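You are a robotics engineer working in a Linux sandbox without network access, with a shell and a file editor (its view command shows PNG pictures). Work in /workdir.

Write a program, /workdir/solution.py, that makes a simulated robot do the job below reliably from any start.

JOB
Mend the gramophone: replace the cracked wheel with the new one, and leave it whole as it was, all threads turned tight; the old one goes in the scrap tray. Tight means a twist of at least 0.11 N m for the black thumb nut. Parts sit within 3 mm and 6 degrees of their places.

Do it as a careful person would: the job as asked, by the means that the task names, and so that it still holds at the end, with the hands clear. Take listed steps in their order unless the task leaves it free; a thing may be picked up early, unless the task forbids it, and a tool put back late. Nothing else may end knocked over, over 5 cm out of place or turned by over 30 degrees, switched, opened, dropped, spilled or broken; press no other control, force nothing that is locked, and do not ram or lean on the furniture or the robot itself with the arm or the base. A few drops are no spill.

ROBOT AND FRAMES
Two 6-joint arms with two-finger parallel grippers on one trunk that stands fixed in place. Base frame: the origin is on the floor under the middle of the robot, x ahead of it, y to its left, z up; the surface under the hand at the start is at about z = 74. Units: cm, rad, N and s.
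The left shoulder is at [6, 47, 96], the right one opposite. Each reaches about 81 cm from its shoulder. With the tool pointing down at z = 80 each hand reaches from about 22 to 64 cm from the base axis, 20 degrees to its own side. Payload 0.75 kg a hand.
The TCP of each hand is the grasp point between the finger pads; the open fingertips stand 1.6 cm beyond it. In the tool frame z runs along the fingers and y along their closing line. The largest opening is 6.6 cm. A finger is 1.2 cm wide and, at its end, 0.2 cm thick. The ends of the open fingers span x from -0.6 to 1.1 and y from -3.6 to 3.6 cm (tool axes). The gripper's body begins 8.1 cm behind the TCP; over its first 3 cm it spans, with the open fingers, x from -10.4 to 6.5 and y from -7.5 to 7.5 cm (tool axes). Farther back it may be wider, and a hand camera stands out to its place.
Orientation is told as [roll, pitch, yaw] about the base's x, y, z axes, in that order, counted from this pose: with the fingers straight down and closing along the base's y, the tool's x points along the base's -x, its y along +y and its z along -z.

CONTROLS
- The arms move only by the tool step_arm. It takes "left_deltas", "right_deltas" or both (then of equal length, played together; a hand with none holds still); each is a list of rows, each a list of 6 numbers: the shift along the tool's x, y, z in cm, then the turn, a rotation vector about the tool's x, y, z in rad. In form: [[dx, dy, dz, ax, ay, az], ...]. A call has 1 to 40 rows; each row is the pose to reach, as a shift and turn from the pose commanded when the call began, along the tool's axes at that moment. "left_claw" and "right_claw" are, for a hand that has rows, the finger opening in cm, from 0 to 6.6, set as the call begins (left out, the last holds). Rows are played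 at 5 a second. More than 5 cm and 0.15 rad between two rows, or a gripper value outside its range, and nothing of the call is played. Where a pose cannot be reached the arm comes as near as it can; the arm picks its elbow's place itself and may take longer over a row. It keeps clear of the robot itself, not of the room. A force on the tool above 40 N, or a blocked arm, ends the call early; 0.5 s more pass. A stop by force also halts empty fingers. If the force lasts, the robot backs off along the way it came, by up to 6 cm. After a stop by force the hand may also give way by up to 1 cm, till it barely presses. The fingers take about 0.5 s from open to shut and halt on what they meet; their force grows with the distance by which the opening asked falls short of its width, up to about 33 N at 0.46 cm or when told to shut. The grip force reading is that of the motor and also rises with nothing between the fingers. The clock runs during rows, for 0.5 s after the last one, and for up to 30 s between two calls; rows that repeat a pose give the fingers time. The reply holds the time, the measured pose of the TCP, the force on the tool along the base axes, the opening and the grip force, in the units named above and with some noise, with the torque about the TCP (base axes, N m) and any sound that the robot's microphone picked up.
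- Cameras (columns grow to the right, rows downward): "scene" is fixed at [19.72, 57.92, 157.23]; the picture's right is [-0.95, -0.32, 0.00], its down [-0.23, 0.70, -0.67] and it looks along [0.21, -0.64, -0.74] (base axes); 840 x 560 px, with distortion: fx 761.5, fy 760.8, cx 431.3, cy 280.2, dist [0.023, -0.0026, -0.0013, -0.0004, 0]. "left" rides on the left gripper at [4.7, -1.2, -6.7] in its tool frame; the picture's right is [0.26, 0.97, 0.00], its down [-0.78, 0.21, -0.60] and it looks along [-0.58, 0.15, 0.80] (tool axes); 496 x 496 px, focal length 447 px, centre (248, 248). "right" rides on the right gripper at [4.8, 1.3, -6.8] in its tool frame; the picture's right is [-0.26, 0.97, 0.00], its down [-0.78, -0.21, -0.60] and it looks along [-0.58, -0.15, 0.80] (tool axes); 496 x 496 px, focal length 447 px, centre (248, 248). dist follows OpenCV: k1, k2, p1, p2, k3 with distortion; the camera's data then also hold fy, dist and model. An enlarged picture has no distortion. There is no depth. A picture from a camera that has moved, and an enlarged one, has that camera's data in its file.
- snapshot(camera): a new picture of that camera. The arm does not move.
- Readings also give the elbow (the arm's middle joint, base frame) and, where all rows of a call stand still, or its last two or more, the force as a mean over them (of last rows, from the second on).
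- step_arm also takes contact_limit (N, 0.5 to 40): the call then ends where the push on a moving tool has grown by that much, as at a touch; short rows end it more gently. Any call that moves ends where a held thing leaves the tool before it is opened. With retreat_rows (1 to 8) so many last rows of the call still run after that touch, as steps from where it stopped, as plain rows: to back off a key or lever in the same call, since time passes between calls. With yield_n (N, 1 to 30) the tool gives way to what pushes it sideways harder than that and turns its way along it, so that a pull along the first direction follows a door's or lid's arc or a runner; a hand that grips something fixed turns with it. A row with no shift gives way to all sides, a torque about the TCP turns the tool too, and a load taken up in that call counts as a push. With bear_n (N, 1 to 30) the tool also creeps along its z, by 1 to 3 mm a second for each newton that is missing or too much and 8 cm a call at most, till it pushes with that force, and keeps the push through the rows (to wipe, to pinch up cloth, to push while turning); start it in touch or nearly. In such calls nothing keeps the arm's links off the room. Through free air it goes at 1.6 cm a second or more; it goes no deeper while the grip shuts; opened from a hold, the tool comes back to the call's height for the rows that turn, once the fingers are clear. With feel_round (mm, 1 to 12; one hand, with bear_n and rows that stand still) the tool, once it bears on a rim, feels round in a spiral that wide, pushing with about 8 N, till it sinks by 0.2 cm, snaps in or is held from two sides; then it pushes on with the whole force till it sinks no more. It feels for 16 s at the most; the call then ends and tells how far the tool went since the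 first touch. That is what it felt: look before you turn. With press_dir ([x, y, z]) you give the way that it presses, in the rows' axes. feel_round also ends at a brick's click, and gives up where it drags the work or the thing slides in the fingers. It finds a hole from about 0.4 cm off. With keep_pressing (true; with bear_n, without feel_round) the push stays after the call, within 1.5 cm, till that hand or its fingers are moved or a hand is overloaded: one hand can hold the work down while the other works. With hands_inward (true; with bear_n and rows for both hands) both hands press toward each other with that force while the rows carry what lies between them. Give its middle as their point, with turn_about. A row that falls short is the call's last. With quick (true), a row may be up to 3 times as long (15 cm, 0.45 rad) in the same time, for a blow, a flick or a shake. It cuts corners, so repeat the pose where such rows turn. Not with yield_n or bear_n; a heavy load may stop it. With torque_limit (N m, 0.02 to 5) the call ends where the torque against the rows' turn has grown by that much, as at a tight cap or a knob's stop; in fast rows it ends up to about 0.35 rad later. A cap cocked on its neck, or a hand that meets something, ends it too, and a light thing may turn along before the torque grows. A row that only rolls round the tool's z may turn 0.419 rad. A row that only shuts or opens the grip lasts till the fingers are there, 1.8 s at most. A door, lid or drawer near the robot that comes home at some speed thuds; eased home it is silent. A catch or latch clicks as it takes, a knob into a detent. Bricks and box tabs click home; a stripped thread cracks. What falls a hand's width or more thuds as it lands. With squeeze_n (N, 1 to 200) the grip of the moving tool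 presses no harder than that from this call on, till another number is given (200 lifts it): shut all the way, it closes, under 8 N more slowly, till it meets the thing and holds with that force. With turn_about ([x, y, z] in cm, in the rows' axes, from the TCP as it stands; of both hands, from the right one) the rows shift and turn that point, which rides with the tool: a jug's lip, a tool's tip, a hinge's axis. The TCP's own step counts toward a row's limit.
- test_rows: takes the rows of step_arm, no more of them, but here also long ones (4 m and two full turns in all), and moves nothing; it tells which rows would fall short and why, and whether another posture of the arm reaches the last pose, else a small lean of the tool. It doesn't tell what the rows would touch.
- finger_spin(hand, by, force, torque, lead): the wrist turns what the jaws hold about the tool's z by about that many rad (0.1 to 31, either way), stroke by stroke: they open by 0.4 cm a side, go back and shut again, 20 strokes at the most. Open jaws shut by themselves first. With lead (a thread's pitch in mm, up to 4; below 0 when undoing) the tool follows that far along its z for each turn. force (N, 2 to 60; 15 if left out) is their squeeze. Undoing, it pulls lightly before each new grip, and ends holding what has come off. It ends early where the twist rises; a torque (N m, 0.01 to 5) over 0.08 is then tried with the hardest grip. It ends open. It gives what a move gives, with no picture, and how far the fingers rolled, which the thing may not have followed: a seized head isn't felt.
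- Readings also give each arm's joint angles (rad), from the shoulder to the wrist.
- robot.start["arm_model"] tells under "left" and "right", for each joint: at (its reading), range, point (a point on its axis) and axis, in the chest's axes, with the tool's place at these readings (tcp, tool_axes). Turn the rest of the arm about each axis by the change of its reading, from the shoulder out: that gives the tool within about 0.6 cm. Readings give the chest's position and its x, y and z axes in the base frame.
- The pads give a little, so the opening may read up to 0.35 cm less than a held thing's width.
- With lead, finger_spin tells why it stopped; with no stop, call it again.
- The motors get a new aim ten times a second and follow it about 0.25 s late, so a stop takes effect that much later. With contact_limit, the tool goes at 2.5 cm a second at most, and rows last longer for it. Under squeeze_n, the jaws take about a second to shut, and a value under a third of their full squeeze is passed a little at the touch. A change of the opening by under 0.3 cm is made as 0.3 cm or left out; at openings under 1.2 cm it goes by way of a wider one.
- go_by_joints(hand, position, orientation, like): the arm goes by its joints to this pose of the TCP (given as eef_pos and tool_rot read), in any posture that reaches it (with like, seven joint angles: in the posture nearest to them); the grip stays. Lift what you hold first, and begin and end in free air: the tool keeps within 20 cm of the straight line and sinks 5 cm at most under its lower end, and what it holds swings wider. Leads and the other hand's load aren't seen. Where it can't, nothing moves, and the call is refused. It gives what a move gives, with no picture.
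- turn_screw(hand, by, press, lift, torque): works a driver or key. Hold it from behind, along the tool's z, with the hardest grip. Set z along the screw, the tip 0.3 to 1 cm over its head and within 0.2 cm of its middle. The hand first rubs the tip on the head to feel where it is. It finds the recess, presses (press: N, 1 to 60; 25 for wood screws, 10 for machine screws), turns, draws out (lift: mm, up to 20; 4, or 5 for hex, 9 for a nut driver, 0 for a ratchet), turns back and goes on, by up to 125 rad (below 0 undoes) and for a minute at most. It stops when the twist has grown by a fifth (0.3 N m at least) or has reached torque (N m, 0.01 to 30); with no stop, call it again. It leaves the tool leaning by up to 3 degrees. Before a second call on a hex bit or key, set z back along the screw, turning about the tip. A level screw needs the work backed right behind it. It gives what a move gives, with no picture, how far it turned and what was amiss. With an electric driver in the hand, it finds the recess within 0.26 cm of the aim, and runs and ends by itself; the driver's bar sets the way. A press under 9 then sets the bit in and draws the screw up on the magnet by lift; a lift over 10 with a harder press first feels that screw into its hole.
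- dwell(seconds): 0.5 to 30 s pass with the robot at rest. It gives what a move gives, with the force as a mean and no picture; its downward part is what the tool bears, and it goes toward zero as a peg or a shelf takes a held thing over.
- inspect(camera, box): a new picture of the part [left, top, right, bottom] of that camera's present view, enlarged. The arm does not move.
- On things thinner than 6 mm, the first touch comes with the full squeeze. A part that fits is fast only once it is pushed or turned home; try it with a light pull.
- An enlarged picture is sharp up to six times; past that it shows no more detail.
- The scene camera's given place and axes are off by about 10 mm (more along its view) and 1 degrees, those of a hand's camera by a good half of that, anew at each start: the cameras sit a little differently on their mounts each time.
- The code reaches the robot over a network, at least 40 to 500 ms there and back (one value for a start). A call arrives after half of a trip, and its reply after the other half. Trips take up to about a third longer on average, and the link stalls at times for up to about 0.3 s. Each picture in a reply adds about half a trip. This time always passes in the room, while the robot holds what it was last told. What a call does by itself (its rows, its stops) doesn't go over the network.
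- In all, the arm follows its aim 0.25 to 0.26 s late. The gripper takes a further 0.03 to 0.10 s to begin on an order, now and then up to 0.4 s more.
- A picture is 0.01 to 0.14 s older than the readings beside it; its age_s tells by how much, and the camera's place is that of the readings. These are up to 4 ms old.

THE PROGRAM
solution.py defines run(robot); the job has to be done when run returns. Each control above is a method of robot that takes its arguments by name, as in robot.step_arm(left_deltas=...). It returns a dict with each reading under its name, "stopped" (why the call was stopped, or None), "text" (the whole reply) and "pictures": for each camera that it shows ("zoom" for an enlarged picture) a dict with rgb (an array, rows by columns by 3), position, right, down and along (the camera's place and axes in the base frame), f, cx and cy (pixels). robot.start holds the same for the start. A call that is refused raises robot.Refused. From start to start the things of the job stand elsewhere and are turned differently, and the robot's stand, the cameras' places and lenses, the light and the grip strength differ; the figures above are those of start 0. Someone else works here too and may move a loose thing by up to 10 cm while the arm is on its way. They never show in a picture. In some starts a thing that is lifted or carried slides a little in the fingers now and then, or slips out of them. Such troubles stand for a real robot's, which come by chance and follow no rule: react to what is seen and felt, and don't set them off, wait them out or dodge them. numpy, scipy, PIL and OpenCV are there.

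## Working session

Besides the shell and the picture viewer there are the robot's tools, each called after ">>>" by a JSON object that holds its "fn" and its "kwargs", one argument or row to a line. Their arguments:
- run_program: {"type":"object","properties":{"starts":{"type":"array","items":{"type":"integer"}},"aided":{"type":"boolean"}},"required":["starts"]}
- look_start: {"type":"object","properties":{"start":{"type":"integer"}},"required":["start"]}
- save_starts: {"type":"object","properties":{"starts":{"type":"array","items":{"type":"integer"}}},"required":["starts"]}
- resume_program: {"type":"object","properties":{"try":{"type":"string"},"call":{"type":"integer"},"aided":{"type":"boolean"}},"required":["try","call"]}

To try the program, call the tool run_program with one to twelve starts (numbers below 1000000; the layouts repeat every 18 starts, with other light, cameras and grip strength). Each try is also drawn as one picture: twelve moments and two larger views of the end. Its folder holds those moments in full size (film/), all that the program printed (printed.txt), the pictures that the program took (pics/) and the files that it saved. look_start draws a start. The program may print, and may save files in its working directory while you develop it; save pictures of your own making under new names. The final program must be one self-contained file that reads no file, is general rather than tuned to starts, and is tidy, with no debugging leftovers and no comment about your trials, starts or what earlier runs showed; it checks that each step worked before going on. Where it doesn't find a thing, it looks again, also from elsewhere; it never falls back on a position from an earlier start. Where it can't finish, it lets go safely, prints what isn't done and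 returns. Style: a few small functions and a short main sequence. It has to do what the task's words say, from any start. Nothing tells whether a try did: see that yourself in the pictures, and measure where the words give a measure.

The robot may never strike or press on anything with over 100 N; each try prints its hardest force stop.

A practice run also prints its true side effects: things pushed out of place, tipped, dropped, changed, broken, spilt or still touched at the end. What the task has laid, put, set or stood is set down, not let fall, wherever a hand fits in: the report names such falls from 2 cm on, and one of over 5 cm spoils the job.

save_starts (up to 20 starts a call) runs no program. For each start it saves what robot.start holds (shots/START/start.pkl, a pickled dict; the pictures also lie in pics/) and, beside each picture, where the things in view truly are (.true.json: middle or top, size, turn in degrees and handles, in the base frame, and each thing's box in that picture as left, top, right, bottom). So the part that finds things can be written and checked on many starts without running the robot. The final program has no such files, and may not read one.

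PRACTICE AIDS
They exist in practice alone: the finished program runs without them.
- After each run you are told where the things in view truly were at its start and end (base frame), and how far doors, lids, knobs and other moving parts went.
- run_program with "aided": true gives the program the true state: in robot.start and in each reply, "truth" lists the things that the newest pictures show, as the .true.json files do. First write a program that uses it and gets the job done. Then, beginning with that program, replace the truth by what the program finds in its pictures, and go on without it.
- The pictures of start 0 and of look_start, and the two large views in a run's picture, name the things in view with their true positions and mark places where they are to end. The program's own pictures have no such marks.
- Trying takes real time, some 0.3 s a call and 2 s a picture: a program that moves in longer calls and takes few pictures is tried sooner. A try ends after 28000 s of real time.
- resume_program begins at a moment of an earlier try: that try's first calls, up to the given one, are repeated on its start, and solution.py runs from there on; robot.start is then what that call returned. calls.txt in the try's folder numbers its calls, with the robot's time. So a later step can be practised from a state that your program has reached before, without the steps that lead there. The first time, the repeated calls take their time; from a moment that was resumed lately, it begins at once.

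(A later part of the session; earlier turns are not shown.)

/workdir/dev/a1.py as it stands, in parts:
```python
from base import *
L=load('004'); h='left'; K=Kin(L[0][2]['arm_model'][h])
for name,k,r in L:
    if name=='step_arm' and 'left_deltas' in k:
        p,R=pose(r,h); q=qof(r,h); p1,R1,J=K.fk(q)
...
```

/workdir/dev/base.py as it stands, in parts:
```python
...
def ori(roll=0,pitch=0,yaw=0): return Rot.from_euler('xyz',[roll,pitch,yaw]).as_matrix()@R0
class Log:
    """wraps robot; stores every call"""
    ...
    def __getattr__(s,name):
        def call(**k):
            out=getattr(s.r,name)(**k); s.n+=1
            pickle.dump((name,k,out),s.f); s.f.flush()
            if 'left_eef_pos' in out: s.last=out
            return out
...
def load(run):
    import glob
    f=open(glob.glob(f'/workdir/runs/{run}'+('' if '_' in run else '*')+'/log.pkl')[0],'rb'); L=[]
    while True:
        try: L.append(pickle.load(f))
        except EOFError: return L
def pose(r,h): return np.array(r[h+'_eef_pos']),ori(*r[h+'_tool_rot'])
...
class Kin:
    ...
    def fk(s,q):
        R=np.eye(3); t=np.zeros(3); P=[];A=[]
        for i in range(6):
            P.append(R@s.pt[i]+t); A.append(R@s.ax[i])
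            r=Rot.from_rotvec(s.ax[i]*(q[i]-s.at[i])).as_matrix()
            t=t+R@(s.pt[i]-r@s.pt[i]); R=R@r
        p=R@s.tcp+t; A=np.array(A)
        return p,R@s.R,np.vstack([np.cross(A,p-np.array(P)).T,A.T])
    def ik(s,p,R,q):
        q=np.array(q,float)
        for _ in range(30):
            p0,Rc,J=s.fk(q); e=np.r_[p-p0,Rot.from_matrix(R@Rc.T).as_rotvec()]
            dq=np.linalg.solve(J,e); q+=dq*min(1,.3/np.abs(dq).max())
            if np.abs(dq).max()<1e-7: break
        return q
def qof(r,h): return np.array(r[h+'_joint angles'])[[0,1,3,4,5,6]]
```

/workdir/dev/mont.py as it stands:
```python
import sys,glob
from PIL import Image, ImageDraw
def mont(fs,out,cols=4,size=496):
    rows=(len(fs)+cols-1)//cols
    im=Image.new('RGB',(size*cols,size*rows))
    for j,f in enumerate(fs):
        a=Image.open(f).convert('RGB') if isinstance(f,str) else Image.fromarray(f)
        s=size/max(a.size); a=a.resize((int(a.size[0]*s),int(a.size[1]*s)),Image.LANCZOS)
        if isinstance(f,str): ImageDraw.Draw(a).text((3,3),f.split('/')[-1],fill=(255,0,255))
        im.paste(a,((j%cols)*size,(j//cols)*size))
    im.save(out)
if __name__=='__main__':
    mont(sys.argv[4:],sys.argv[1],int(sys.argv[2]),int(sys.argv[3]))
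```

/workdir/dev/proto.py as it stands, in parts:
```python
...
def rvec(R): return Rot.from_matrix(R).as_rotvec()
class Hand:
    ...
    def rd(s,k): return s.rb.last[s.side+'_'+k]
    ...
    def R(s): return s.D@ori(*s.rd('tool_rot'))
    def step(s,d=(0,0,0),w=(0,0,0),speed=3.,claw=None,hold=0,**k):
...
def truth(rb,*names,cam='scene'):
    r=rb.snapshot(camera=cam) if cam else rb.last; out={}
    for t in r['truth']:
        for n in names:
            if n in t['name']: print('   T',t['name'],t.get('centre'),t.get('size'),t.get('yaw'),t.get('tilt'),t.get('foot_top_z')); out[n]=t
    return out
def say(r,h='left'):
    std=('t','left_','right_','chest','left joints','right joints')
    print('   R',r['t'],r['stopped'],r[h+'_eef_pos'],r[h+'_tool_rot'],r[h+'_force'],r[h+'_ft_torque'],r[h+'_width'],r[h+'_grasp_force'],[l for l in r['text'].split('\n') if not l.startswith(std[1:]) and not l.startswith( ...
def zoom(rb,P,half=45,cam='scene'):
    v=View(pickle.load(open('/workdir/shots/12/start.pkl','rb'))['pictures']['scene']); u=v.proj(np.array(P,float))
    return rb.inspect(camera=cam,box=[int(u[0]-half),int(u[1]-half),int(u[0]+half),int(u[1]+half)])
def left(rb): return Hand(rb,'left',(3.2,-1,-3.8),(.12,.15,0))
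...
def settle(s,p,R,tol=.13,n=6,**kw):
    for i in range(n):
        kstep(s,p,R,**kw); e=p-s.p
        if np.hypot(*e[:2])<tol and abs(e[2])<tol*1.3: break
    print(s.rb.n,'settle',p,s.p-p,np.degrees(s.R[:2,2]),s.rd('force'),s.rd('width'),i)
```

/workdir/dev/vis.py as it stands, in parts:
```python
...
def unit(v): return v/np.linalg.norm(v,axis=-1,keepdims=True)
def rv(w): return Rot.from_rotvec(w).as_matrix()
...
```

View /workdir/pics/m.png

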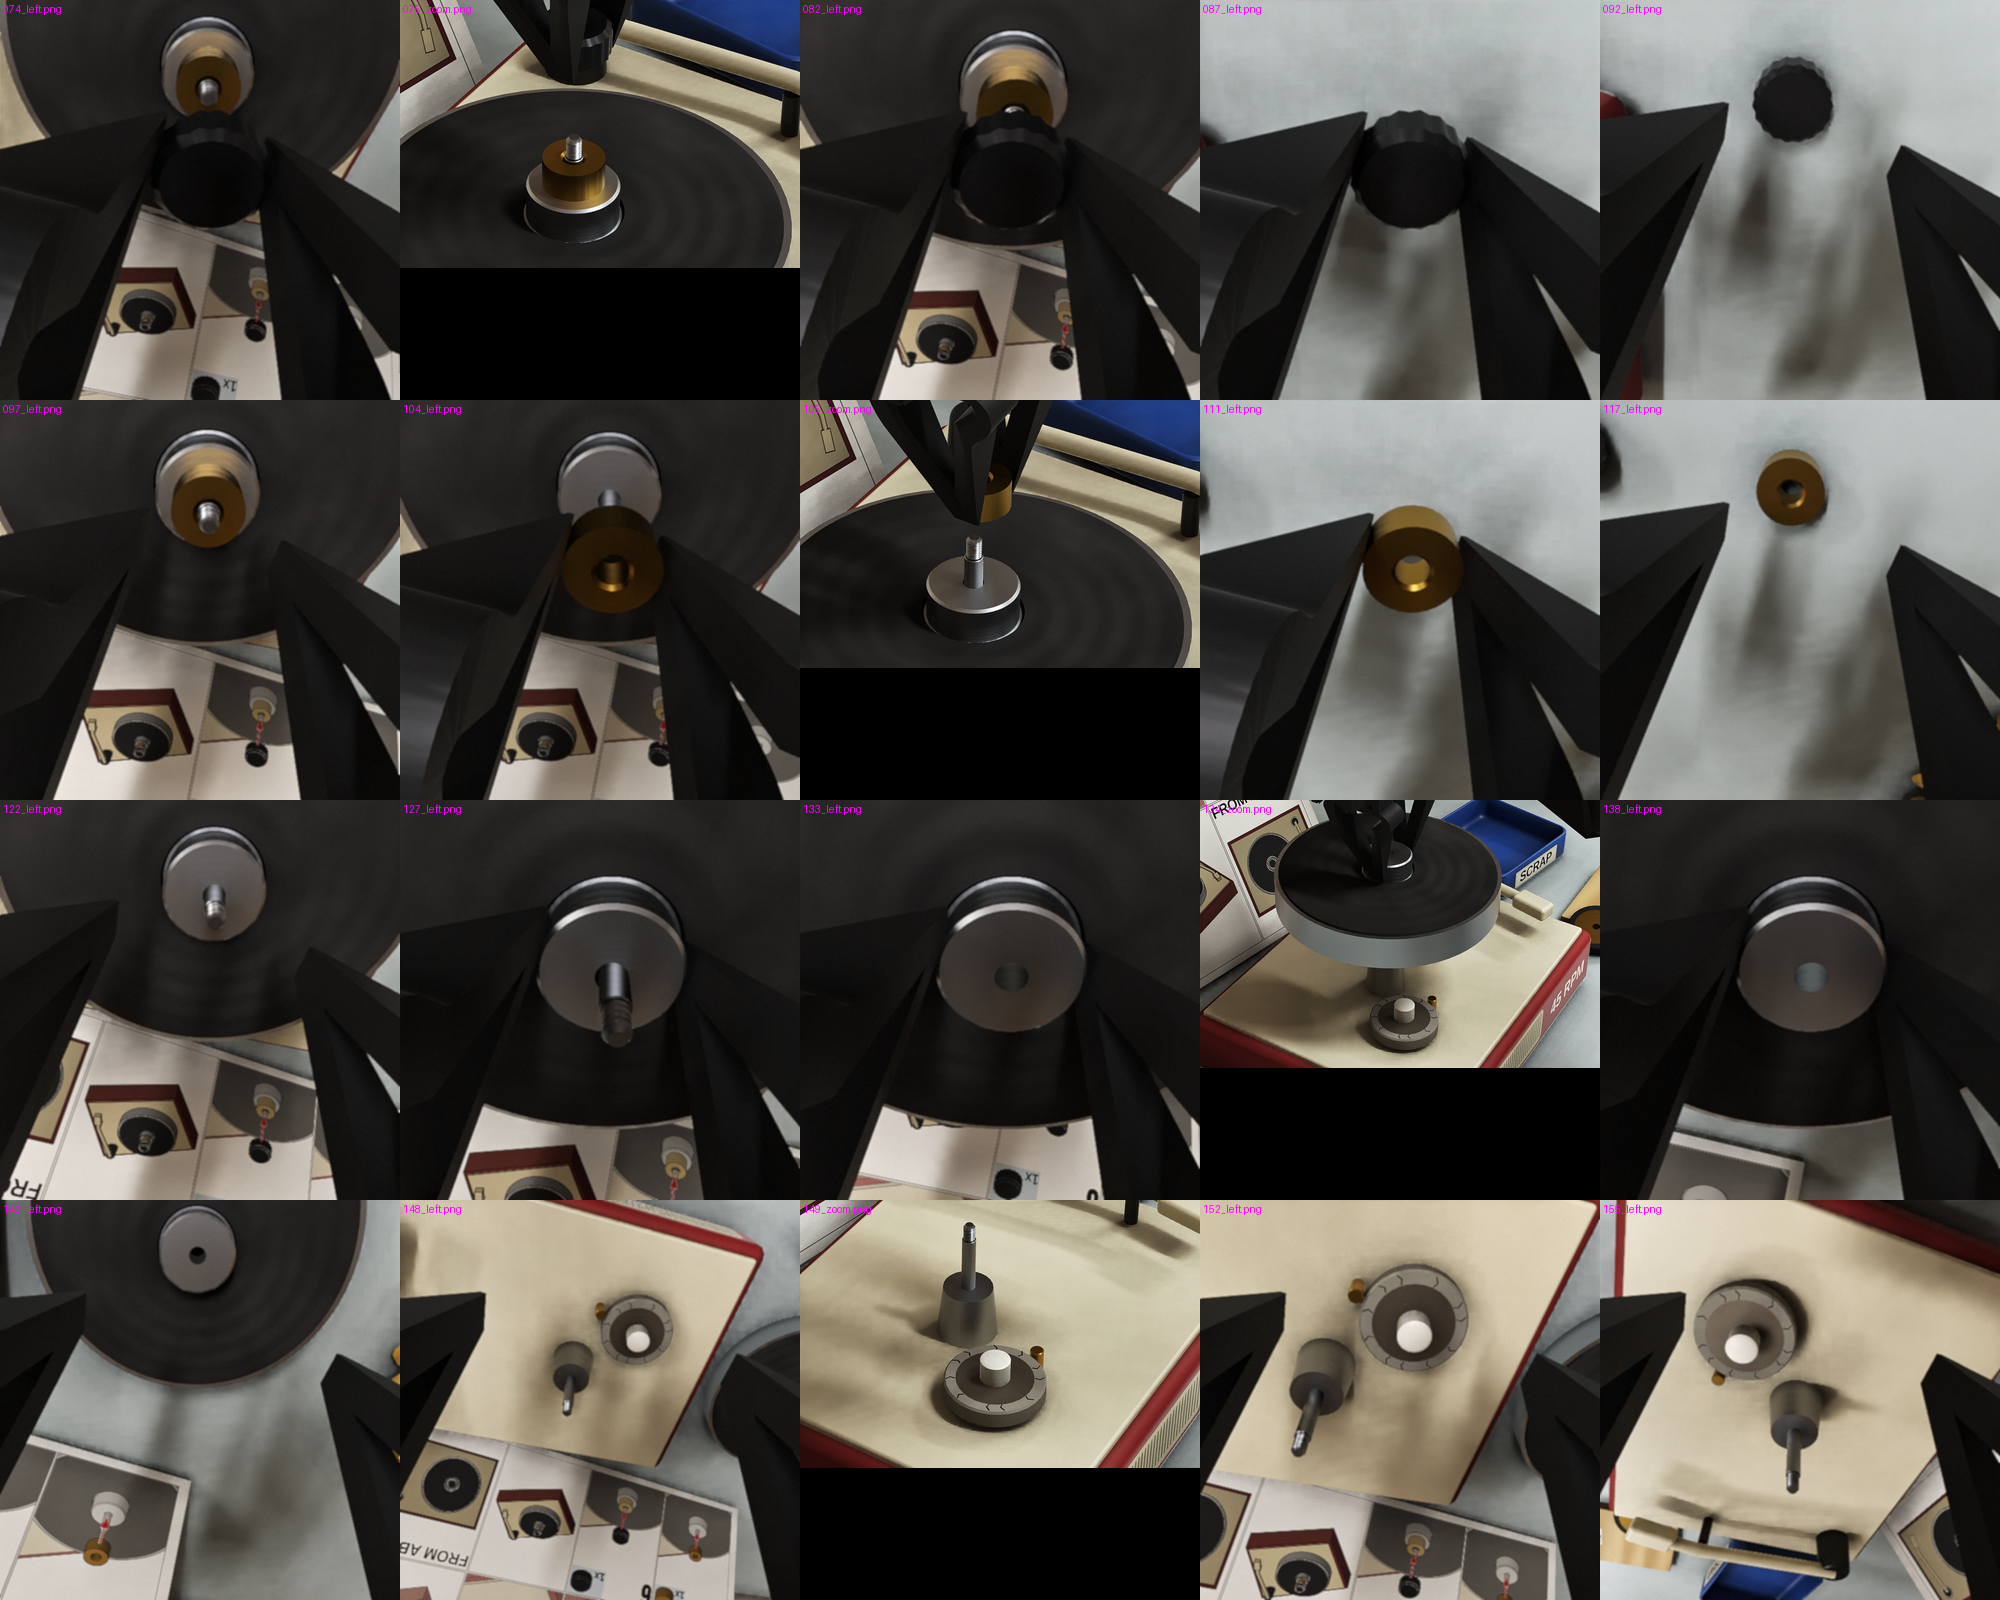

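```bash
cd /workdir; tail -2 runs/011*/calls.txt; cat > solution.py <<'E'
import sys; sys.path.insert(0,'/workdir/dev')
from proto import *
def run(robot):
    rb=Log(robot); L=left(rb); L.shift=np.array([.0,.1,0]); A=ori(0,0,-.9); W=np.array([39.6,14.4,0])
    settle(L,W+[0,0,87],A,.3,speed=3,claw=3); rb.snapshot(camera='left')
    settle(L,W+[0,0,83.1],A); say(L.step(claw=0)); rb.snapshot(camera='left')
    for i in range(8):
        say(L.step((0,0,.3),hold=2)); t=truth(rb,'cap','portable',cam=None)
        if t['cap']['centre'][2]>82.6: break
    settle(L,W+[0,0,87],A,.3); truth(rb,'cap',cam='left'); zoom(rb,W+[0,0,83])
    P=S+[-7,-6,0]
    settle(L,P+[0,0,86],A,1); settle(L,P+[0,0,81.5],A,n=2); truth(rb,'cap',cam=None)
    L.step(claw=3.5); settle(L,P+[0,0,87],A,1); truth(rb,'cap',cam='left')
    settle(L,W+[0,0,87],A,.3,claw=6.6); rb.snapshot(camera='left'); settle(L,W+[0,0,81.9],A); zoom(rb,W+[0,0,83]); say(L.step(claw=0)); truth(rb,'cracked',cam='left')
    settle(L,W+[0,0,85],A,.3,speed=.7); truth(rb,'cracked',cam='left'); zoom(rb,W+[0,0,83])
    settle(L,W+[0,0,90],A,.3); truth(rb,'cracked',cam='left')
    settle(L,W+[0,0,85]+3*A[:,0],A,.3); truth(rb,'cracked',cam='left')
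    for off in (0,.15,.25,.35):
        c=np.array(truth(rb,'cracked',cam=None)['cracked']['centre'])-L.p; c[2]=0
        T=W-c+off*A[:,1]
        settle(L,T+[0,0,84.5],A,.1); truth(rb,'cracked',cam=None)
        say(L.step((0,0,-3.2),speed=.3)); truth(rb,'cracked','portable',cam=None)
        settle(L,L.p*[1,1,0]+[0,0,85],A,.3,speed=.7)
E
```

```text
126 180.1 s step_arm
127 180.2 s snapshot
```

>>> {"fn": "resume_program", "kwargs": {
  "try": "011_start12",
  "call": 127,
  "aided": true
}}

```text
start 12: the program ran to its end; ended at 273 s after 75 calls; force stops 0; side effects: gram worn is still touched; picture: runs/012_start12/film.png
truly, at the start (base frame, cm): new wheel middle [34.2, -11.2, 75.2], turned -18.0 degrees; gramophone platter middle [43.5, 10.5, 82.6], turned -90.0 degrees; brass spacer middle [43.5, 10.5, 85.2], turned -90.0 degrees; black thumb nut middle [43.5, 10.5, 86.7], turned -90.0 degrees; scrap tray inside top [48.4, -18.4, 74.4], turned -100.0 degrees; spares board middle [33.5, -17.0, 74.4], turned -89.0 degrees; red portable gramophone middle [43.5, 8.0, 80.4], turned -90.0 degrees; scrap tray middle [48.4, -18.4, 75.5], turned -100.0 degrees
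truly, at the end (base frame, cm): new wheel middle [34.2, -11.2, 75.2], turned -18.0 degrees; gramophone platter middle [45.3, 32.7, 76.0], turned -91.0 degrees; white retaining cap middle [39.9, 14.6, 84.8], turned -123.0 degrees; cracked wheel middle [40.1, 14.5, 83.7], turned -78.0 degrees; scrap tray inside top [48.4, -18.4, 74.4], turned -100.0 degrees; red portable gramophone middle [42.6, 9.1, 80.4], turned -89.0 degrees; gramophone leaflet middle [69.7, 14.5, 87.3], turned -100.0 degrees; spares board middle [33.5, -17.0, 74.4], turned -89.0 degrees; scrap tray middle [48.4, -18.4, 75.5], turned -100.0 degrees
[37.5, 17.4, 84.2] [5.1, 5.0, 1.0] -79.0 2 [83.6, 84.8]
   T cracked wheel [37.5, 17.4, 84.2] [5.1, 5.0, 1.0] -79.0 2 [83.6, 84.8]
48 settle [39.89 13.76 84.5 ] [ 0.05  0.06 -0.13] [0.017 0.026] [4.4, -3.6, -1.3] 4.87 3
   T cracked wheel [39.6, 14.4, 83.2] [5.1, 5.0, 1.0] -78.0 2 [82.6, 83.8]
   R 234.5 None [40.16, 13.52, 83.75] [-0.047, -0.056, -0.827] [-6.3, 7.5, 24.9] [0.45, 0.37, -0.01] 4.87 32.4 []
   T cracked wheel [39.8, 14.2, 82.7] [5.1, 5.0, 1.0] -78.0 2 [82.0, 83.3]
   T red portable gramophone [42.6, 9.1, 80.4] [27.0, 22.0, 12.8] -89.0 0 [74.0, 86.7]
53 settle [40.16 13.62 85.  ] [ 0.03 -0.01  0.04] [ 0.079 -0.061] [0.8, -0.6, -1.9] 4.87 3
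   T cracked wheel [39.9, 14.2, 83.9] [5.1, 5.0, 1.0] -79.0 1 [83.4, 84.5]
56 settle [40.007 13.903 84.5  ] [ 0.043  0.007 -0.02 ] [0.098 0.1  ] [2.6, -1.7, -2.2] 4.87 2
   T cracked wheel [39.7, 14.5, 83.4] [5.1, 5.0, 1.0] -79.0 1 [82.8, 83.9]
   R 246.0 None [40.35, 13.44, 84.02] [-0.047, -0.064, -0.829] [-7.1, 7.9, 26.4] [0.47, 0.34, 0.04] 4.87 32.9 []
   T cracked wheel [39.9, 14.1, 82.9] [5.1, 5.0, 1.0] -79.0 9 [81.9, 84.0]
   T red portable gramophone [42.6, 9.1, 80.4] [27.0, 22.0, 12.8] -89.0 0 [74.0, 86.7]
61 settle [40.35 13.54 85.  ] [ 0.    0.07 -0.09] [-0.003  0.233] [-0.8, 1.5, -2.8] 4.87 3
   T cracked wheel [40.0, 14.3, 83.8] [5.1, 5.0, 1.0] -78.0 9 [82.8, 84.8]
63 settle [40.146 13.865 84.5  ] [-0.046  0.085 -0.02 ] [-0.153  0.048] [1.6, -1.6, -0.7] 4.87 1
   T cracked wheel [39.7, 14.6, 83.4] [5.1, 5.0, 1.0] -79.0 9 [82.4, 84.4]
   R 256.7 None [40.33, 13.64, 83.97] [-0.047, -0.059, -0.831] [-6.0, 7.1, 25.4] [0.45, 0.34, -0.02] 4.87 33.3 []
   T cracked wheel [39.9, 14.4, 82.9] [5.1, 5.0, 1.0] -79.0 9 [81.8, 83.9]
   T red portable gramophone [42.6, 9.1, 80.4] [27.0, 22.0, 12.8] -89.0 0 [74.0, 86.7]
68 settle [40.33 13.74 85.  ] [ 0.16 -0.15  0.06] [ 0.184 -0.361] [4.0, -4.0, -2.0] 4.87 3
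   T cracked wheel [40.1, 14.2, 83.8] [5.1, 5.0, 1.0] -78.0 13 [82.5, 85.0]
70 settle [40.264 14.008 84.5  ] [ 0.026 -0.008 -0.06 ] [0.15  0.016] [3.1, -3.9, -1.3] 4.87 1
   T cracked wheel [39.9, 14.6, 83.2] [5.1, 5.0, 1.0] -79.0 12 [82.0, 84.4]
   R 267.2 None [40.47, 13.76, 84.05] [-0.044, -0.061, -0.838] [-8.1, 8.0, 26.2] [0.42, 0.49, 0.01] 4.87 32.6 []
   T cracked wheel [40.1, 14.5, 82.9] [5.1, 5.0, 1.0] -79.0 9 [81.9, 83.9]
   T red portable gramophone [42.6, 9.1, 80.4] [27.0, 22.0, 12.8] -89.0 0 [74.0, 86.7]
75 settle [40.47 13.86 85.  ] [-0.03 -0.06 -0.17] [-0.155  0.247] [2.2, -1.1, -1.2] 4.87 3
```

```bash
cd /workdir; cut -c1-130 runs/012*/printed.txt | head -40; python3 dev/mont.py pics/m.png 5 400 $(ls runs/012*/pics/*.png | tail -12)
```

```text
2 settle [39.6 14.4 87. ] [0.   0.14 0.1 ] [0.101 0.299] [-1.5, 2.6, -0.3] 2.94 1
7 settle [39.6 14.4 83.1] [-0.07  0.02  0.04] [-0.307  0.233] [-3.2, 3.4, 0.1] 2.94 3
   R 189.5 None [39.5, 14.27, 83.14] [-0.051, -0.025, -0.838] [-1.8, 2.0, 0.8] [0.06, 0.05, -0.01] 1.37 33.1 []
   R 190.7 None [39.49, 14.28, 83.14] [-0.051, -0.025, -0.838] [-1.4, 1.5, -0.4] [-0.02, -0.05, -0.05] 1.37 33.1 []
   T white retaining cap [39.6, 14.4, 81.9] [1.5, 1.5, 1.2] -90.0 0 [81.3, 82.6]
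   T red portable gramophone [43.4, 8.1, 80.4] [27.0, 22.0, 12.8] -90.0 0 [74.0, 86.7]
   R 191.9 None [39.49, 14.28, 83.15] [-0.051, -0.025, -0.838] [-0.5, -1.3, -3.6] [-0.1, -0.14, -0.02] 1.37 33.0 []
   T white retaining cap [39.6, 14.4, 82.0] [1.5, 1.5, 1.2] -90.0 0 [81.3, 82.6]
   T red portable gramophone [43.4, 8.1, 80.4] [27.0, 22.0, 12.8] -90.0 0 [74.0, 86.7]
   R 193.1 None [39.48, 14.28, 83.15] [-0.051, -0.025, -0.838] [0.5, -0.7, -7.2] [-0.13, -0.12, -0.01] 1.37 32.9 []
   T white retaining cap [39.6, 14.4, 82.0] [1.5, 1.5, 1.2] -90.0 0 [81.3, 82.6]
   T red portable gramophone [43.4, 8.1, 80.4] [27.0, 22.0, 12.8] -90.0 0 [74.0, 86.7]
   R 194.2 None [39.46, 14.27, 83.14] [-0.051, -0.023, -0.838] [2.0, -2.3, -13.2] [-0.19, -0.21, -0.02] 1.37 33.0 []
   T white retaining cap [39.6, 14.4, 82.0] [1.5, 1.5, 1.2] -89.0 0 [81.3, 82.6]
   T red portable gramophone [43.4, 8.1, 80.4] [27.0, 22.0, 12.8] -90.0 0 [74.0, 86.7]
   R 195.4 None [39.33, 14.33, 83.16] [-0.052, -0.018, -0.839] [1.3, -1.6, -14.9] [-0.22, -0.22, -0.01] 1.37 32.2 []
   T white retaining cap [39.5, 14.4, 82.0] [1.5, 1.5, 1.2] -88.0 0 [81.3, 82.6]
   T red portable gramophone [43.4, 8.1, 80.4] [27.0, 22.0, 12.8] -90.0 0 [74.0, 86.7]
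   R 196.6 None [39.17, 14.4, 83.17] [-0.052, -0.009, -0.841] [1.4, -1.5, -15.8] [-0.2, -0.2, 0.0] 1.37 32.8 []
   T white retaining cap [39.3, 14.5, 82.0] [1.5, 1.5, 1.2] -88.0 0 [81.3, 82.6]
   T red portable gramophone [43.2, 8.2, 80.4] [27.0, 22.0, 12.8] -89.0 0 [74.0, 86.8]
   R 197.7 None [39.07, 14.51, 83.16] [-0.054, -0.002, -0.843] [1.1, -2.0, -17.9] [-0.15, -0.14, -0.03] 1.37 33.0 []
   T white retaining cap [39.2, 14.6, 82.0] [1.5, 1.5, 1.2] -87.0 0 [81.3, 82.6]
   T red portable gramophone [43.1, 8.3, 80.4] [27.0, 22.0, 12.8] -89.0 0 [74.0, 86.8]
   R 198.9 None [38.91, 14.68, 83.2] [-0.056, 0.011, -0.843] [1.3, -0.8, -20.0] [-0.19, -0.16, -0.01] 1.37 32.8 []
   T white retaining cap [39.0, 14.8, 82.0] [1.5, 1.5, 1.2] -87.0 0 [81.3, 82.6]
   T red portable gramophone [43.0, 8.5, 80.4] [27.0, 22.0, 12.8] -89.0 0 [74.0, 86.8]
STOP stopped in row 4 (left hand): the held thing left the tool; the commanded pose is now the measured one
19 settle [39.6 14.4 87. ] [ 0.03 -0.04 -0.11] [ 0.05  -0.018] [3.4, -2.4, 0.3] 0.0 1
   T white retaining cap [39.0, 14.9, 81.9] [1.5, 1.5, 1.2] -86.0 0 [81.3, 82.5]
22 settle [36.5  4.5 86. ] [-0.23  0.36 -0.1 ] [-0.128  0.658] [-2.8, 3.6, 0.0] 0.0 0
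24 settle [36.5  4.5 81.5] [ 0.15 -0.1   0.31] [ 0.327 -0.539] [2.8, -2.6, 6.9] 0.0 1
   T white retaining cap [39.0, 14.9, 81.9] [1.5, 1.5, 1.2] -86.0 0 [81.3, 82.5]
27 settle [36.5  4.5 87. ] [-0.01 -0.12  0.15] [ 0.079 -0.061] [4.2, -6.0, -0.4] 3.5 1
   T white retaining cap [39.0, 14.9, 81.9] [1.5, 1.5, 1.2] -86.0 0 [81.3, 82.5]
30 settle [39.6 14.4 87. ] [-0.07 -0.02  0.31] [ 0.16  -0.354] [0.5, 0.2, 0.3] 6.61 1
32 settle [39.6 14.4 81.9] [ 0.09  0.04 -0.07] [0.156 0.299] [1.1, -0.4, -0.8] 6.61 0
   R 218.3 None [39.48, 14.14, 81.81] [-0.046, -0.028, -0.84] [-0.2, -2.0, -0.5] [-0.02, -0.03, -0.02] 4.9 33.0 []
   T cracked wheel [39.1, 14.9, 80.8] [5.1, 5.0, 1.0] -84.0 0 [80.3, 81.3]
37 settle [39.6 14.4 85. ] [ 0.15  0.09 -0.07] [-0.039 -0.173] [2.5, -1.4, -1.7] 4.87 1
```

View /workdir/pics/m.png

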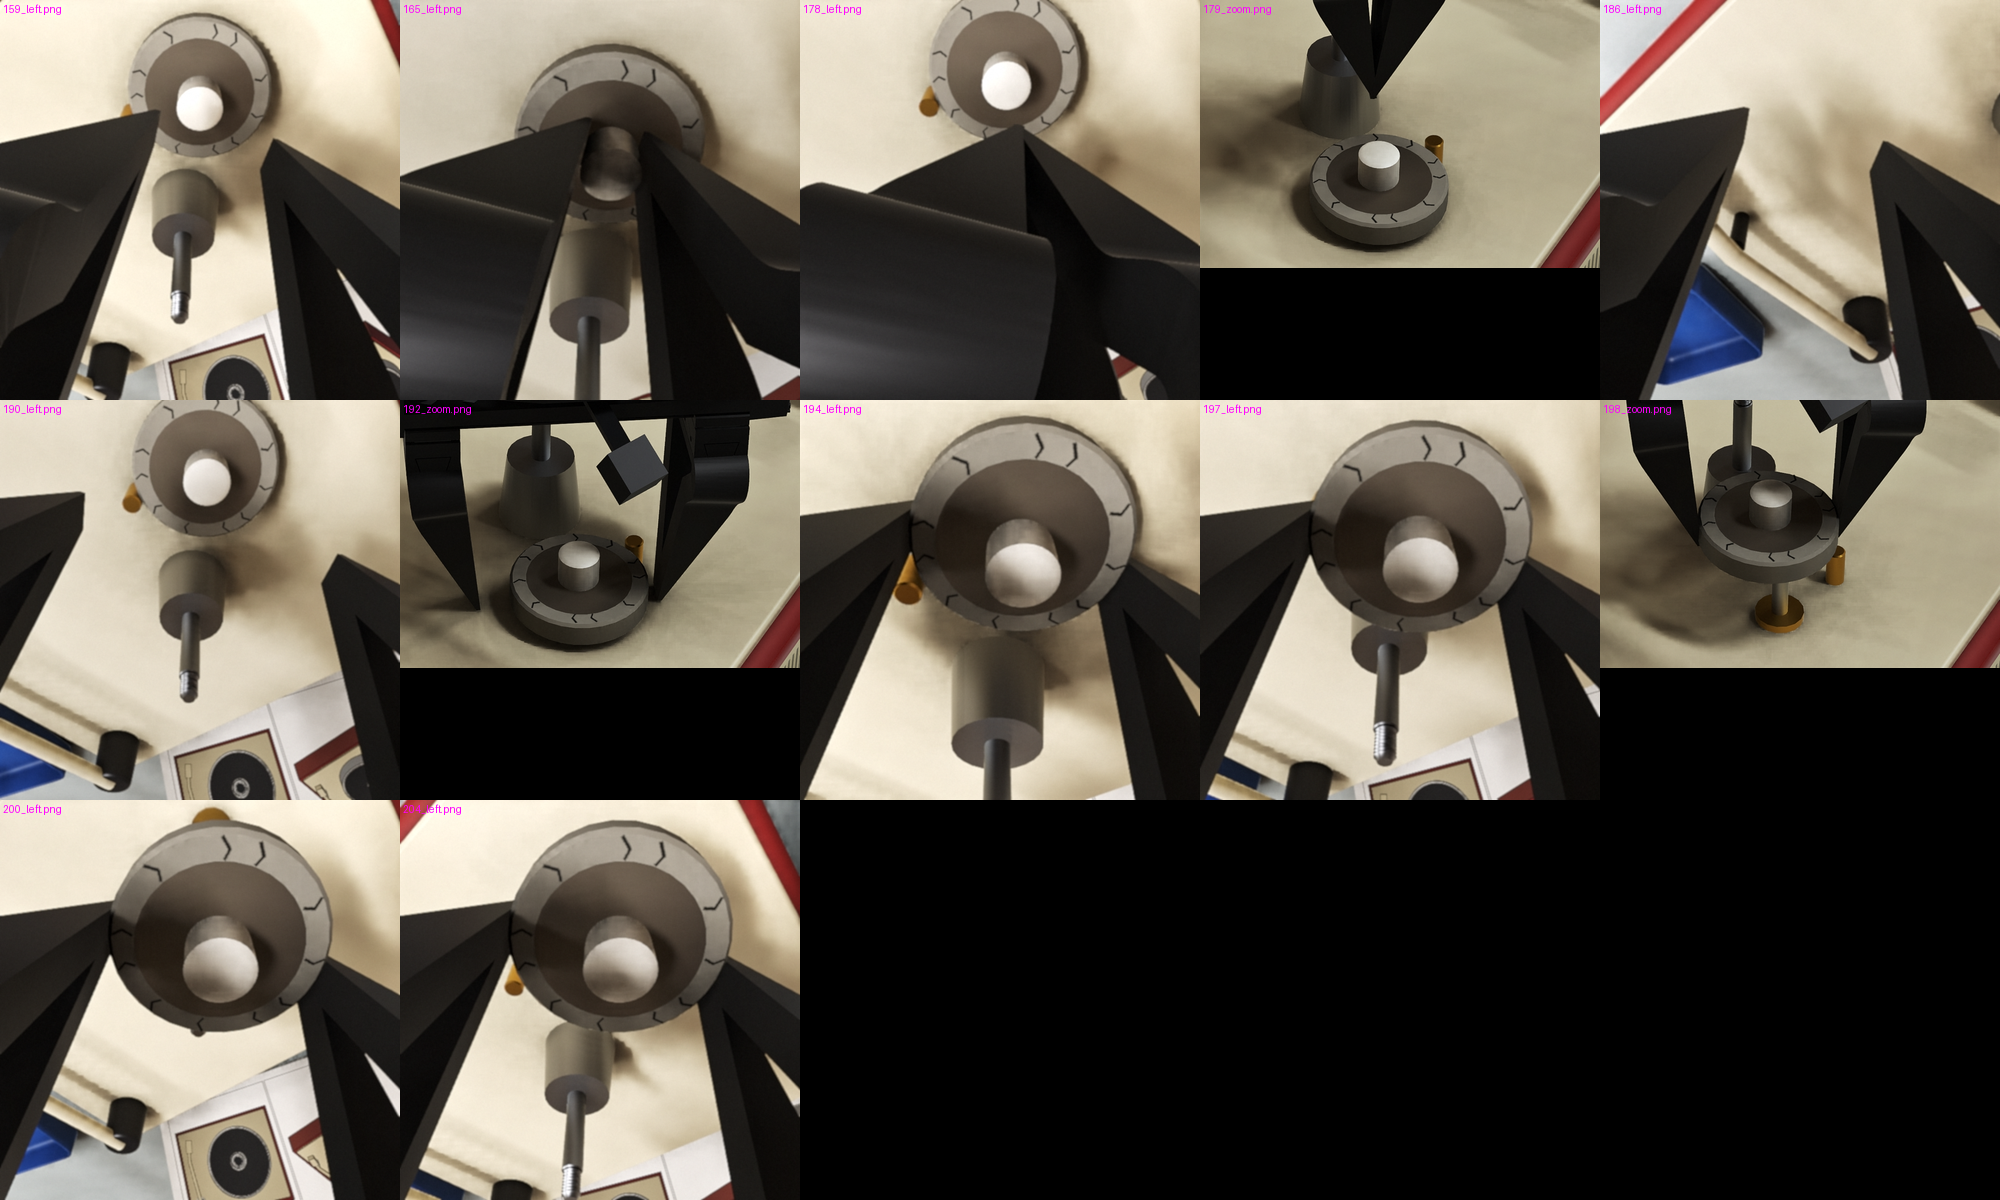

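```bash
cd /workdir/dev; cat > a4.py <<'E'
from vis import *
K=Kin(load('004')[0][2]['arm_model']['left']); L=load('012')
def seq(i0,i1):
    r=L[i0][2]; p,R=pose(r,'left'); q0=qof(r,'left'); qc0=K.ik(p,R,q0); 
    for name,k,r in L[i0+1:i1+1]:
        if name!='step_arm': continue
        row=np.array(k['left_deltas'][-1]); p=p+R@row[:3]; R=R@rv(row[3:]); q=qof(r,'left')
        d=(K.ik(p,R,q0)-qc0)-(q-q0); tau=-K.fk(q)[2].T@np.r_[np.array(r.get('left_mean force',r['left_force']))/100,r['left_ft_torque']]
        print((d*1e3).round(0),tau.round(2),r.get('left_mean force'))
seq(9,18); print(); seq(48,49); seq(56,57); seq(63,64)
for i in range(33,39): print(L[i][0],L[i][2].get('left_eef_pos'),L[i][2].get('left_force'),L[i][2]['text'][-100:].replace('\n',' '))
E
python3 a4.py; cd ..; cat >> dev/proto.py <<'E'
def push(s,dz,tw=0,n=1,hold=2,**kw):
    Rr=ori(*s.rd('tool_rot')); side=unit(np.cross(Z,s.p-s.sh)); arm=s.p-np.array([s.sh,s.rd('elbow')])
    J=np.cross(side,arm); q=J[:,2]*[1,.6]; q*=dz/(q@J[:,2])
    Rc=rv(-.025*side)@Rr; rows=[]
    for i in range(n+hold):
        f=min(1,(i+1)/n); rows.append(np.r_[Rc.T@(q@J)*f,rvec(rv(Rc.T@side*q.sum()*f)@rv([0,0,tw*f]))].tolist())
    r=s.rb.step_arm(**{s.side+'_deltas':rows},**kw); say(r); return r
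E
cat > solution.py <<'E'
import sys; sys.path.insert(0,'/workdir/dev')
from proto import *
def run(robot):
    rb=Log(robot); L=left(rb); L.shift=np.array([.0,.1,0]); A=ori(0,0,-.9); W=np.array([39.6,14.4,0])
    push(L,1.2)
    for tw in (.8,-.8):
        push(L,0,tw,4); t=truth(rb,'cap','portable',cam=None)
    for i in range(12):
        if t['cap']['centre'][2]>82.6 or L.rd('width')<1: break
        push(L,.25); t=truth(rb,'cap','portable',cam=None)
E
```

```text
Traceback (most recent call last):
  File "/workdir/dev/a4.py", line 10, in <module>
    seq(9,18); print(); seq(48,49); seq(56,57); seq(63,64)
    ~~~^^^^^^
  File "/workdir/dev/a4.py", line 4, in seq
    r=L[i0][2]; p,R=pose(r,'left'); q0=qof(r,'left'); qc0=K.ik(p,R,q0);
                    ~~~~^^^^^^^^^^
  File "/workdir/dev/base.py", line 24, in pose
    def pose(r,h): return np.array(r[h+'_eef_pos']),ori(*r[h+'_tool_rot'])
                                   ~^^^^^^^^^^^^^^
KeyError: 'left_eef_pos'
```

>>> {"fn": "resume_program", "kwargs": {
  "try": "012_start12",
  "call": 135,
  "aided": true
}}

```text
start 12: the program ran to its end; ended at 208 s after 15 calls; force stops 0; side effects: gram keeper is still touched; picture: runs/013_start12/film.png
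truly, at the start (base frame, cm): new wheel middle [34.2, -11.2, 75.2], turned -18.0 degrees; gramophone platter middle [43.5, 10.5, 82.6], turned -90.0 degrees; brass spacer middle [43.5, 10.5, 85.2], turned -90.0 degrees; black thumb nut middle [43.5, 10.5, 86.7], turned -90.0 degrees; scrap tray inside top [48.4, -18.4, 74.4], turned -100.0 degrees; spares board middle [33.5, -17.0, 74.4], turned -89.0 degrees; red portable gramophone middle [43.5, 8.0, 80.4], turned -90.0 degrees; scrap tray middle [48.4, -18.4, 75.5], turned -100.0 degrees
truly, at the end (base frame, cm): new wheel middle [34.2, -11.2, 75.2], turned -18.0 degrees; gramophone platter middle [45.3, 32.7, 76.0], turned -91.0 degrees; white retaining cap middle [39.6, 14.4, 82.0], turned -91.0 degrees; cracked wheel middle [39.6, 14.4, 80.8], turned -86.0 degrees; scrap tray inside top [48.4, -18.4, 74.4], turned -100.0 degrees; red portable gramophone middle [43.5, 8.1, 80.4], turned -90.0 degrees; gramophone leaflet middle [69.7, 14.5, 87.3], turned -100.0 degrees; spares board middle [33.5, -17.0, 74.4], turned -89.0 degrees; scrap tray middle [48.4, -18.4, 75.5], turned -100.0 degrees
52, -0.024, -0.839] [0.1, 1.0, -11.9] [0.15, 0.13, 0.02] 1.37 32.9 []
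   T white retaining cap [39.6, 14.4, 82.0] [1.5, 1.5, 1.2] -90.0 0 [81.3, 82.6]
   T red portable gramophone [43.4, 8.1, 80.4] [27.0, 22.0, 12.8] -90.0 0 [74.0, 86.8]
   R 200.0 None [39.48, 14.28, 83.15] [-0.052, -0.024, -0.839] [-2.2, 1.5, -13.3] [-0.03, -0.01, 0.04] 1.37 33.0 []
   T white retaining cap [39.6, 14.4, 82.0] [1.5, 1.5, 1.2] -90.0 0 [81.3, 82.6]
   T red portable gramophone [43.4, 8.1, 80.4] [27.0, 22.0, 12.8] -90.0 0 [74.0, 86.8]
   R 201.2 None [39.48, 14.28, 83.16] [-0.054, -0.024, -0.839] [0.3, -0.1, -17.4] [0.07, 0.0, 0.08] 1.37 32.6 []
   T white retaining cap [39.6, 14.4, 82.0] [1.5, 1.5, 1.2] -90.0 0 [81.3, 82.6]
   T red portable gramophone [43.4, 8.1, 80.4] [27.0, 22.0, 12.8] -90.0 0 [74.0, 86.8]
   R 202.3 None [39.53, 14.3, 83.16] [-0.051, -0.026, -0.839] [2.6, -0.3, -15.8] [0.05, 0.19, -0.02] 1.37 33.1 []
   T white retaining cap [39.6, 14.4, 82.0] [1.5, 1.5, 1.2] -90.0 0 [81.4, 82.6]
   T red portable gramophone [43.5, 8.1, 80.4] [27.0, 22.0, 12.8] -90.0 0 [74.0, 86.8]
   R 203.5 None [39.54, 14.3, 83.17] [-0.051, -0.026, -0.836] [-0.9, 0.2, -16.4] [-0.02, -0.12, -0.06] 1.37 33.1 []
   T white retaining cap [39.6, 14.4, 82.0] [1.5, 1.5, 1.2] -91.0 1 [81.3, 82.6]
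   T red portable gramophone [43.5, 8.1, 80.4] [27.0, 22.0, 12.8] -90.0 0 [74.0, 86.8]
   R 204.7 None [39.56, 14.27, 83.17] [-0.051, -0.026, -0.836] [2.2, -1.7, -16.9] [0.09, 0.12, 0.0] 1.37 33.9 []
   T white retaining cap [39.6, 14.4, 82.0] [1.5, 1.5, 1.2] -91.0 1 [81.3, 82.6]
   T red portable gramophone [43.5, 8.1, 80.4] [27.0, 22.0, 12.8] -90.0 0 [74.0, 86.8]
   R 205.8 None [39.55, 14.27, 83.17] [-0.051, -0.026, -0.836] [1.4, -1.7, -17.2] [-0.06, -0.08, 0.01] 1.37 33.3 []
   T white retaining cap [39.6, 14.4, 82.0] [1.5, 1.5, 1.2] -91.0 1 [81.3, 82.6]
   T red portable gramophone [43.5, 8.1, 80.4] [27.0, 22.0, 12.8] -90.0 0 [74.0, 86.8]
   R 207.0 None [39.56, 14.27, 83.17] [-0.051, -0.026, -0.836] [2.3, -1.8, -19.7] [-0.02, -0.04, 0.04] 1.37 33.2 []
   T white retaining cap [39.6, 14.4, 82.0] [1.5, 1.5, 1.2] -91.0 1 [81.3, 82.6]
   T red portable gramophone [43.5, 8.1, 80.4] [27.0, 22.0, 12.8] -90.0 0 [74.0, 86.8]
   R 208.2 None [39.56, 14.27, 83.17] [-0.051, -0.026, -0.836] [3.2, -2.7, -19.2] [0.14, 0.06, 0.06] 1.37 32.6 []
   T white retaining cap [39.6, 14.4, 82.0] [1.5, 1.5, 1.2] -91.0 1 [81.3, 82.6]
   T red portable gramophone [43.5, 8.1, 80.4] [27.0, 22.0, 12.8] -90.0 0 [74.0, 86.8]
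```

```bash
cd /workdir; cut -c1-130 runs/013*/printed.txt | head -14
```

```text
   R 190.6 None [39.48, 14.28, 83.14] [-0.051, -0.024, -0.839] [-2.2, 2.4, -3.8] [0.06, 0.11, -0.09] 1.37 33.1 []
   R 192.4 None [39.48, 14.28, 83.14] [-0.017, -0.054, -1.634] [-0.2, 1.0, -6.2] [0.12, 0.04, 0.09] 1.37 33.1 []
   T white retaining cap [39.6, 14.4, 82.0] [1.5, 1.5, 1.2] -135.0 0 [81.3, 82.6]
   T red portable gramophone [43.4, 8.1, 80.4] [27.0, 22.0, 12.8] -90.0 0 [74.0, 86.7]
   R 194.2 None [39.48, 14.28, 83.14] [-0.05, -0.027, -0.848] [-4.1, 4.5, -8.2] [-0.05, -0.07, -0.05] 1.37 33.3 []
   T white retaining cap [39.6, 14.4, 82.0] [1.5, 1.5, 1.2] -90.0 0 [81.3, 82.6]
   T red portable gramophone [43.4, 8.1, 80.4] [27.0, 22.0, 12.8] -90.0 0 [74.0, 86.7]
   R 195.3 None [39.48, 14.27, 83.15] [-0.051, -0.025, -0.843] [-1.1, 0.9, -11.3] [0.08, 0.14, -0.05] 1.37 33.5 []
   T white retaining cap [39.6, 14.4, 82.0] [1.5, 1.5, 1.2] -90.0 0 [81.3, 82.6]
   T red portable gramophone [43.4, 8.1, 80.4] [27.0, 22.0, 12.8] -90.0 0 [74.0, 86.8]
   R 196.5 None [39.48, 14.28, 83.15] [-0.051, -0.025, -0.838] [-3.4, 3.4, -12.1] [-0.11, -0.01, -0.05] 1.37 33.1 []
   T white retaining cap [39.6, 14.4, 82.0] [1.5, 1.5, 1.2] -89.0 0 [81.3, 82.6]
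   T red portable gramophone [43.4, 8.1, 80.4] [27.0, 22.0, 12.8] -90.0 0 [74.0, 86.8]
   R 197.7 None [39.48, 14.27, 83.15] [-0.051, -0.025, -0.838] [-1.0, -0.2, -12.3] [0.03, 0.07, 0.03] 1.37 33.1 []
```

```bash
cd /workdir/dev; sed -i 's/^seq(9,18).*/seq(8,17); print(); seq(48,49); seq(56,57); seq(63,64)/' a4.py; cat >> a4.py <<'E'
L=load('013'); seq(0,15)
E
python3 a4.py; cd ..; cat > solution.py <<'E'
import sys; sys.path.insert(0,'/workdir/dev')
from proto import *
def run(robot):
    rb=Log(robot); L=left(rb); L.shift=np.array([.0,.1,0]); A=ori(0,0,-.9); W=np.array([39.6,14.4,0])
    for i in range(12):
        push(L,.4); t=truth(rb,'cap','portable',cam=None)
        if t['cap']['centre'][2]>82.6 or L.rd('width')<1: break
    zoom(rb,W+[0,0,83])
E
```

```text
[ 0. -5. -3. -0.  8. -1.] [ 0.08 -0.33 -0.75  0.11 -0.36  0.05] [-1.29, 1.65, -0.25]
[ 0. -8. -6. -1. 14. -1.] [-0.3  -1.7  -0.98 -0.03  0.08  0.03] [-0.68, -0.17, -3.89]
[  0. -13.  -9.  -1.  22.  -0.] [-0.22 -3.32 -1.64 -0.02  0.24  0.02] [0.03, -0.65, -7.59]
[ -2. -17. -12.  -1.  28.   0.] [-0.19 -5.53 -2.26  0.05  0.73  0.04] [1.53, -2.0, -13.11]
[ -2. -22. -15.  -1.  31.   1.] [ 0.07 -6.08 -2.53  0.13  0.79  0.03] [1.94, -1.66, -14.38]
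[ -4. -27. -18.  -2.  30.   1.] [-0.45 -7.35 -3.13 -0.04  0.85  0.02] [1.43, -2.76, -17.21]
[ -4. -31. -21.  -2.  28.   2.] [-0.4  -7.74 -3.5   0.01  0.71  0.04] [1.21, -2.3, -17.83]
[ -4. -36. -23.  -2.  24.   2.] [-0.29 -8.74 -4.28  0.05  0.62  0.02] [0.69, -1.54, -19.9]

[ -0.  48.  13.   1. -36.  -6.] [ 0.44 10.15  2.81  0.09 -2.25 -0.02] None
[ -0.  50.  15.  -4. -32.  -4.] [ 0.37 10.84  3.    0.04 -2.36 -0.06] None
[ -0.  52.   9.   1. -32.  -6.] [ 0.42 10.49  3.16  0.1  -2.13 -0.  ] None
inspect None None 6.27 times; it has an f, cx and cy of its own
step_arm [39.48, 14.14, 81.81] [-0.2, -2.0, -0.5]  chest position: [-0.0, 0.01, 95.99] chest axes: [[1.0, 0.0, 0.0], [0.0, 1.0, 0.0], [0.0, 0.0, 1.0]]
snapshot None None taken
step_arm [39.6, 14.71, 84.67] [0.0, 0.0, -2.0] tion: [-0.0, 0.01, 95.99] chest axes: [[1.0, 0.0, 0.0], [0.0, 1.0, 0.0], [0.0, 0.0, 1.0]] heard: pop
step_arm [39.75, 14.39, 84.93] [2.5, -1.4, -1.7]  chest position: [-0.0, 0.01, 95.99] chest axes: [[1.0, 0.0, 0.0], [0.0, 1.0, 0.0], [0.0, 0.0, 1.0]]
snapshot None None taken
[ -2. -18.  -9.   3.  -1.  -2.] [-0.05 -2.28 -2.14  0.09 -0.72  0.08] [-2.01, 2.07, -3.82]
[ -2. -18.  -9.   0.  -1.  -6.] [ 0.37 -3.42 -2.86  0.19 -0.76 -0.09] [-1.87, 2.67, -6.19]
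[ -2. -18.  -9.   1.  -1.   9.] [-0.03 -4.15 -3.58  0.16 -0.87  0.05] [-3.26, 3.26, -7.78]
[ -2. -22. -11.   1.  -1.   4.] [-0.05 -5.8  -4.22  0.13 -0.85  0.04] [-2.3, 2.26, -11.16]
[ -2. -26. -13.   1.  -1.  -2.] [-0.07 -5.88 -4.39  0.1  -0.77  0.05] [-2.91, 2.8, -11.64]
[ -2. -31. -15.   1.  -1.  -2.] [ 0.08 -5.76 -3.56  0.1  -0.34 -0.03] [-0.72, 0.85, -11.85]
[ -0. -35. -17.   1.  -1.  -1.] [ 0.09 -6.12 -3.82  0.16 -0.47 -0.03] [-0.71, 0.89, -12.34]
[ -0. -39. -18.   1.  -1.  -1.] [-0.06 -6.35 -4.06  0.07 -0.39 -0.04] [-1.48, 1.15, -13.1]
[  0. -43. -20.  -2.  -1.   3.] [ 0.01 -7.88 -4.6   0.14 -0.23 -0.08] [-0.54, 0.33, -16.56]
[  0. -48. -22.   2.   0.  -1.] [ 0.34 -7.5  -3.86  0.19  0.05  0.01] [1.55, -0.43, -16.02]
[  0. -52. -23.   2.   0.  -3.] [ 0.01 -7.28 -3.93  0.25  0.1   0.07] [0.33, -0.12, -15.85]
[  0. -56. -25.   2.   0.  -3.] [-0.04 -7.57 -3.28  0.09  0.5  -0.01] [2.52, -2.59, -16.83]
[  0. -60. -27.   2.   0.  -3.] [ 0.1  -8.09 -4.02  0.19  0.35 -0.  ] [1.29, -0.98, -17.93]
[  0. -65. -29.   2.   0.  -3.] [ 0.06 -8.66 -4.2   0.15  0.41 -0.04] [1.6, -1.51, -19.17]
[ -0. -69. -30.   2.   0.  -3.] [ 0.3  -8.67 -3.85  0.25  0.54 -0.07] [3.03, -2.25, -19.24]
```

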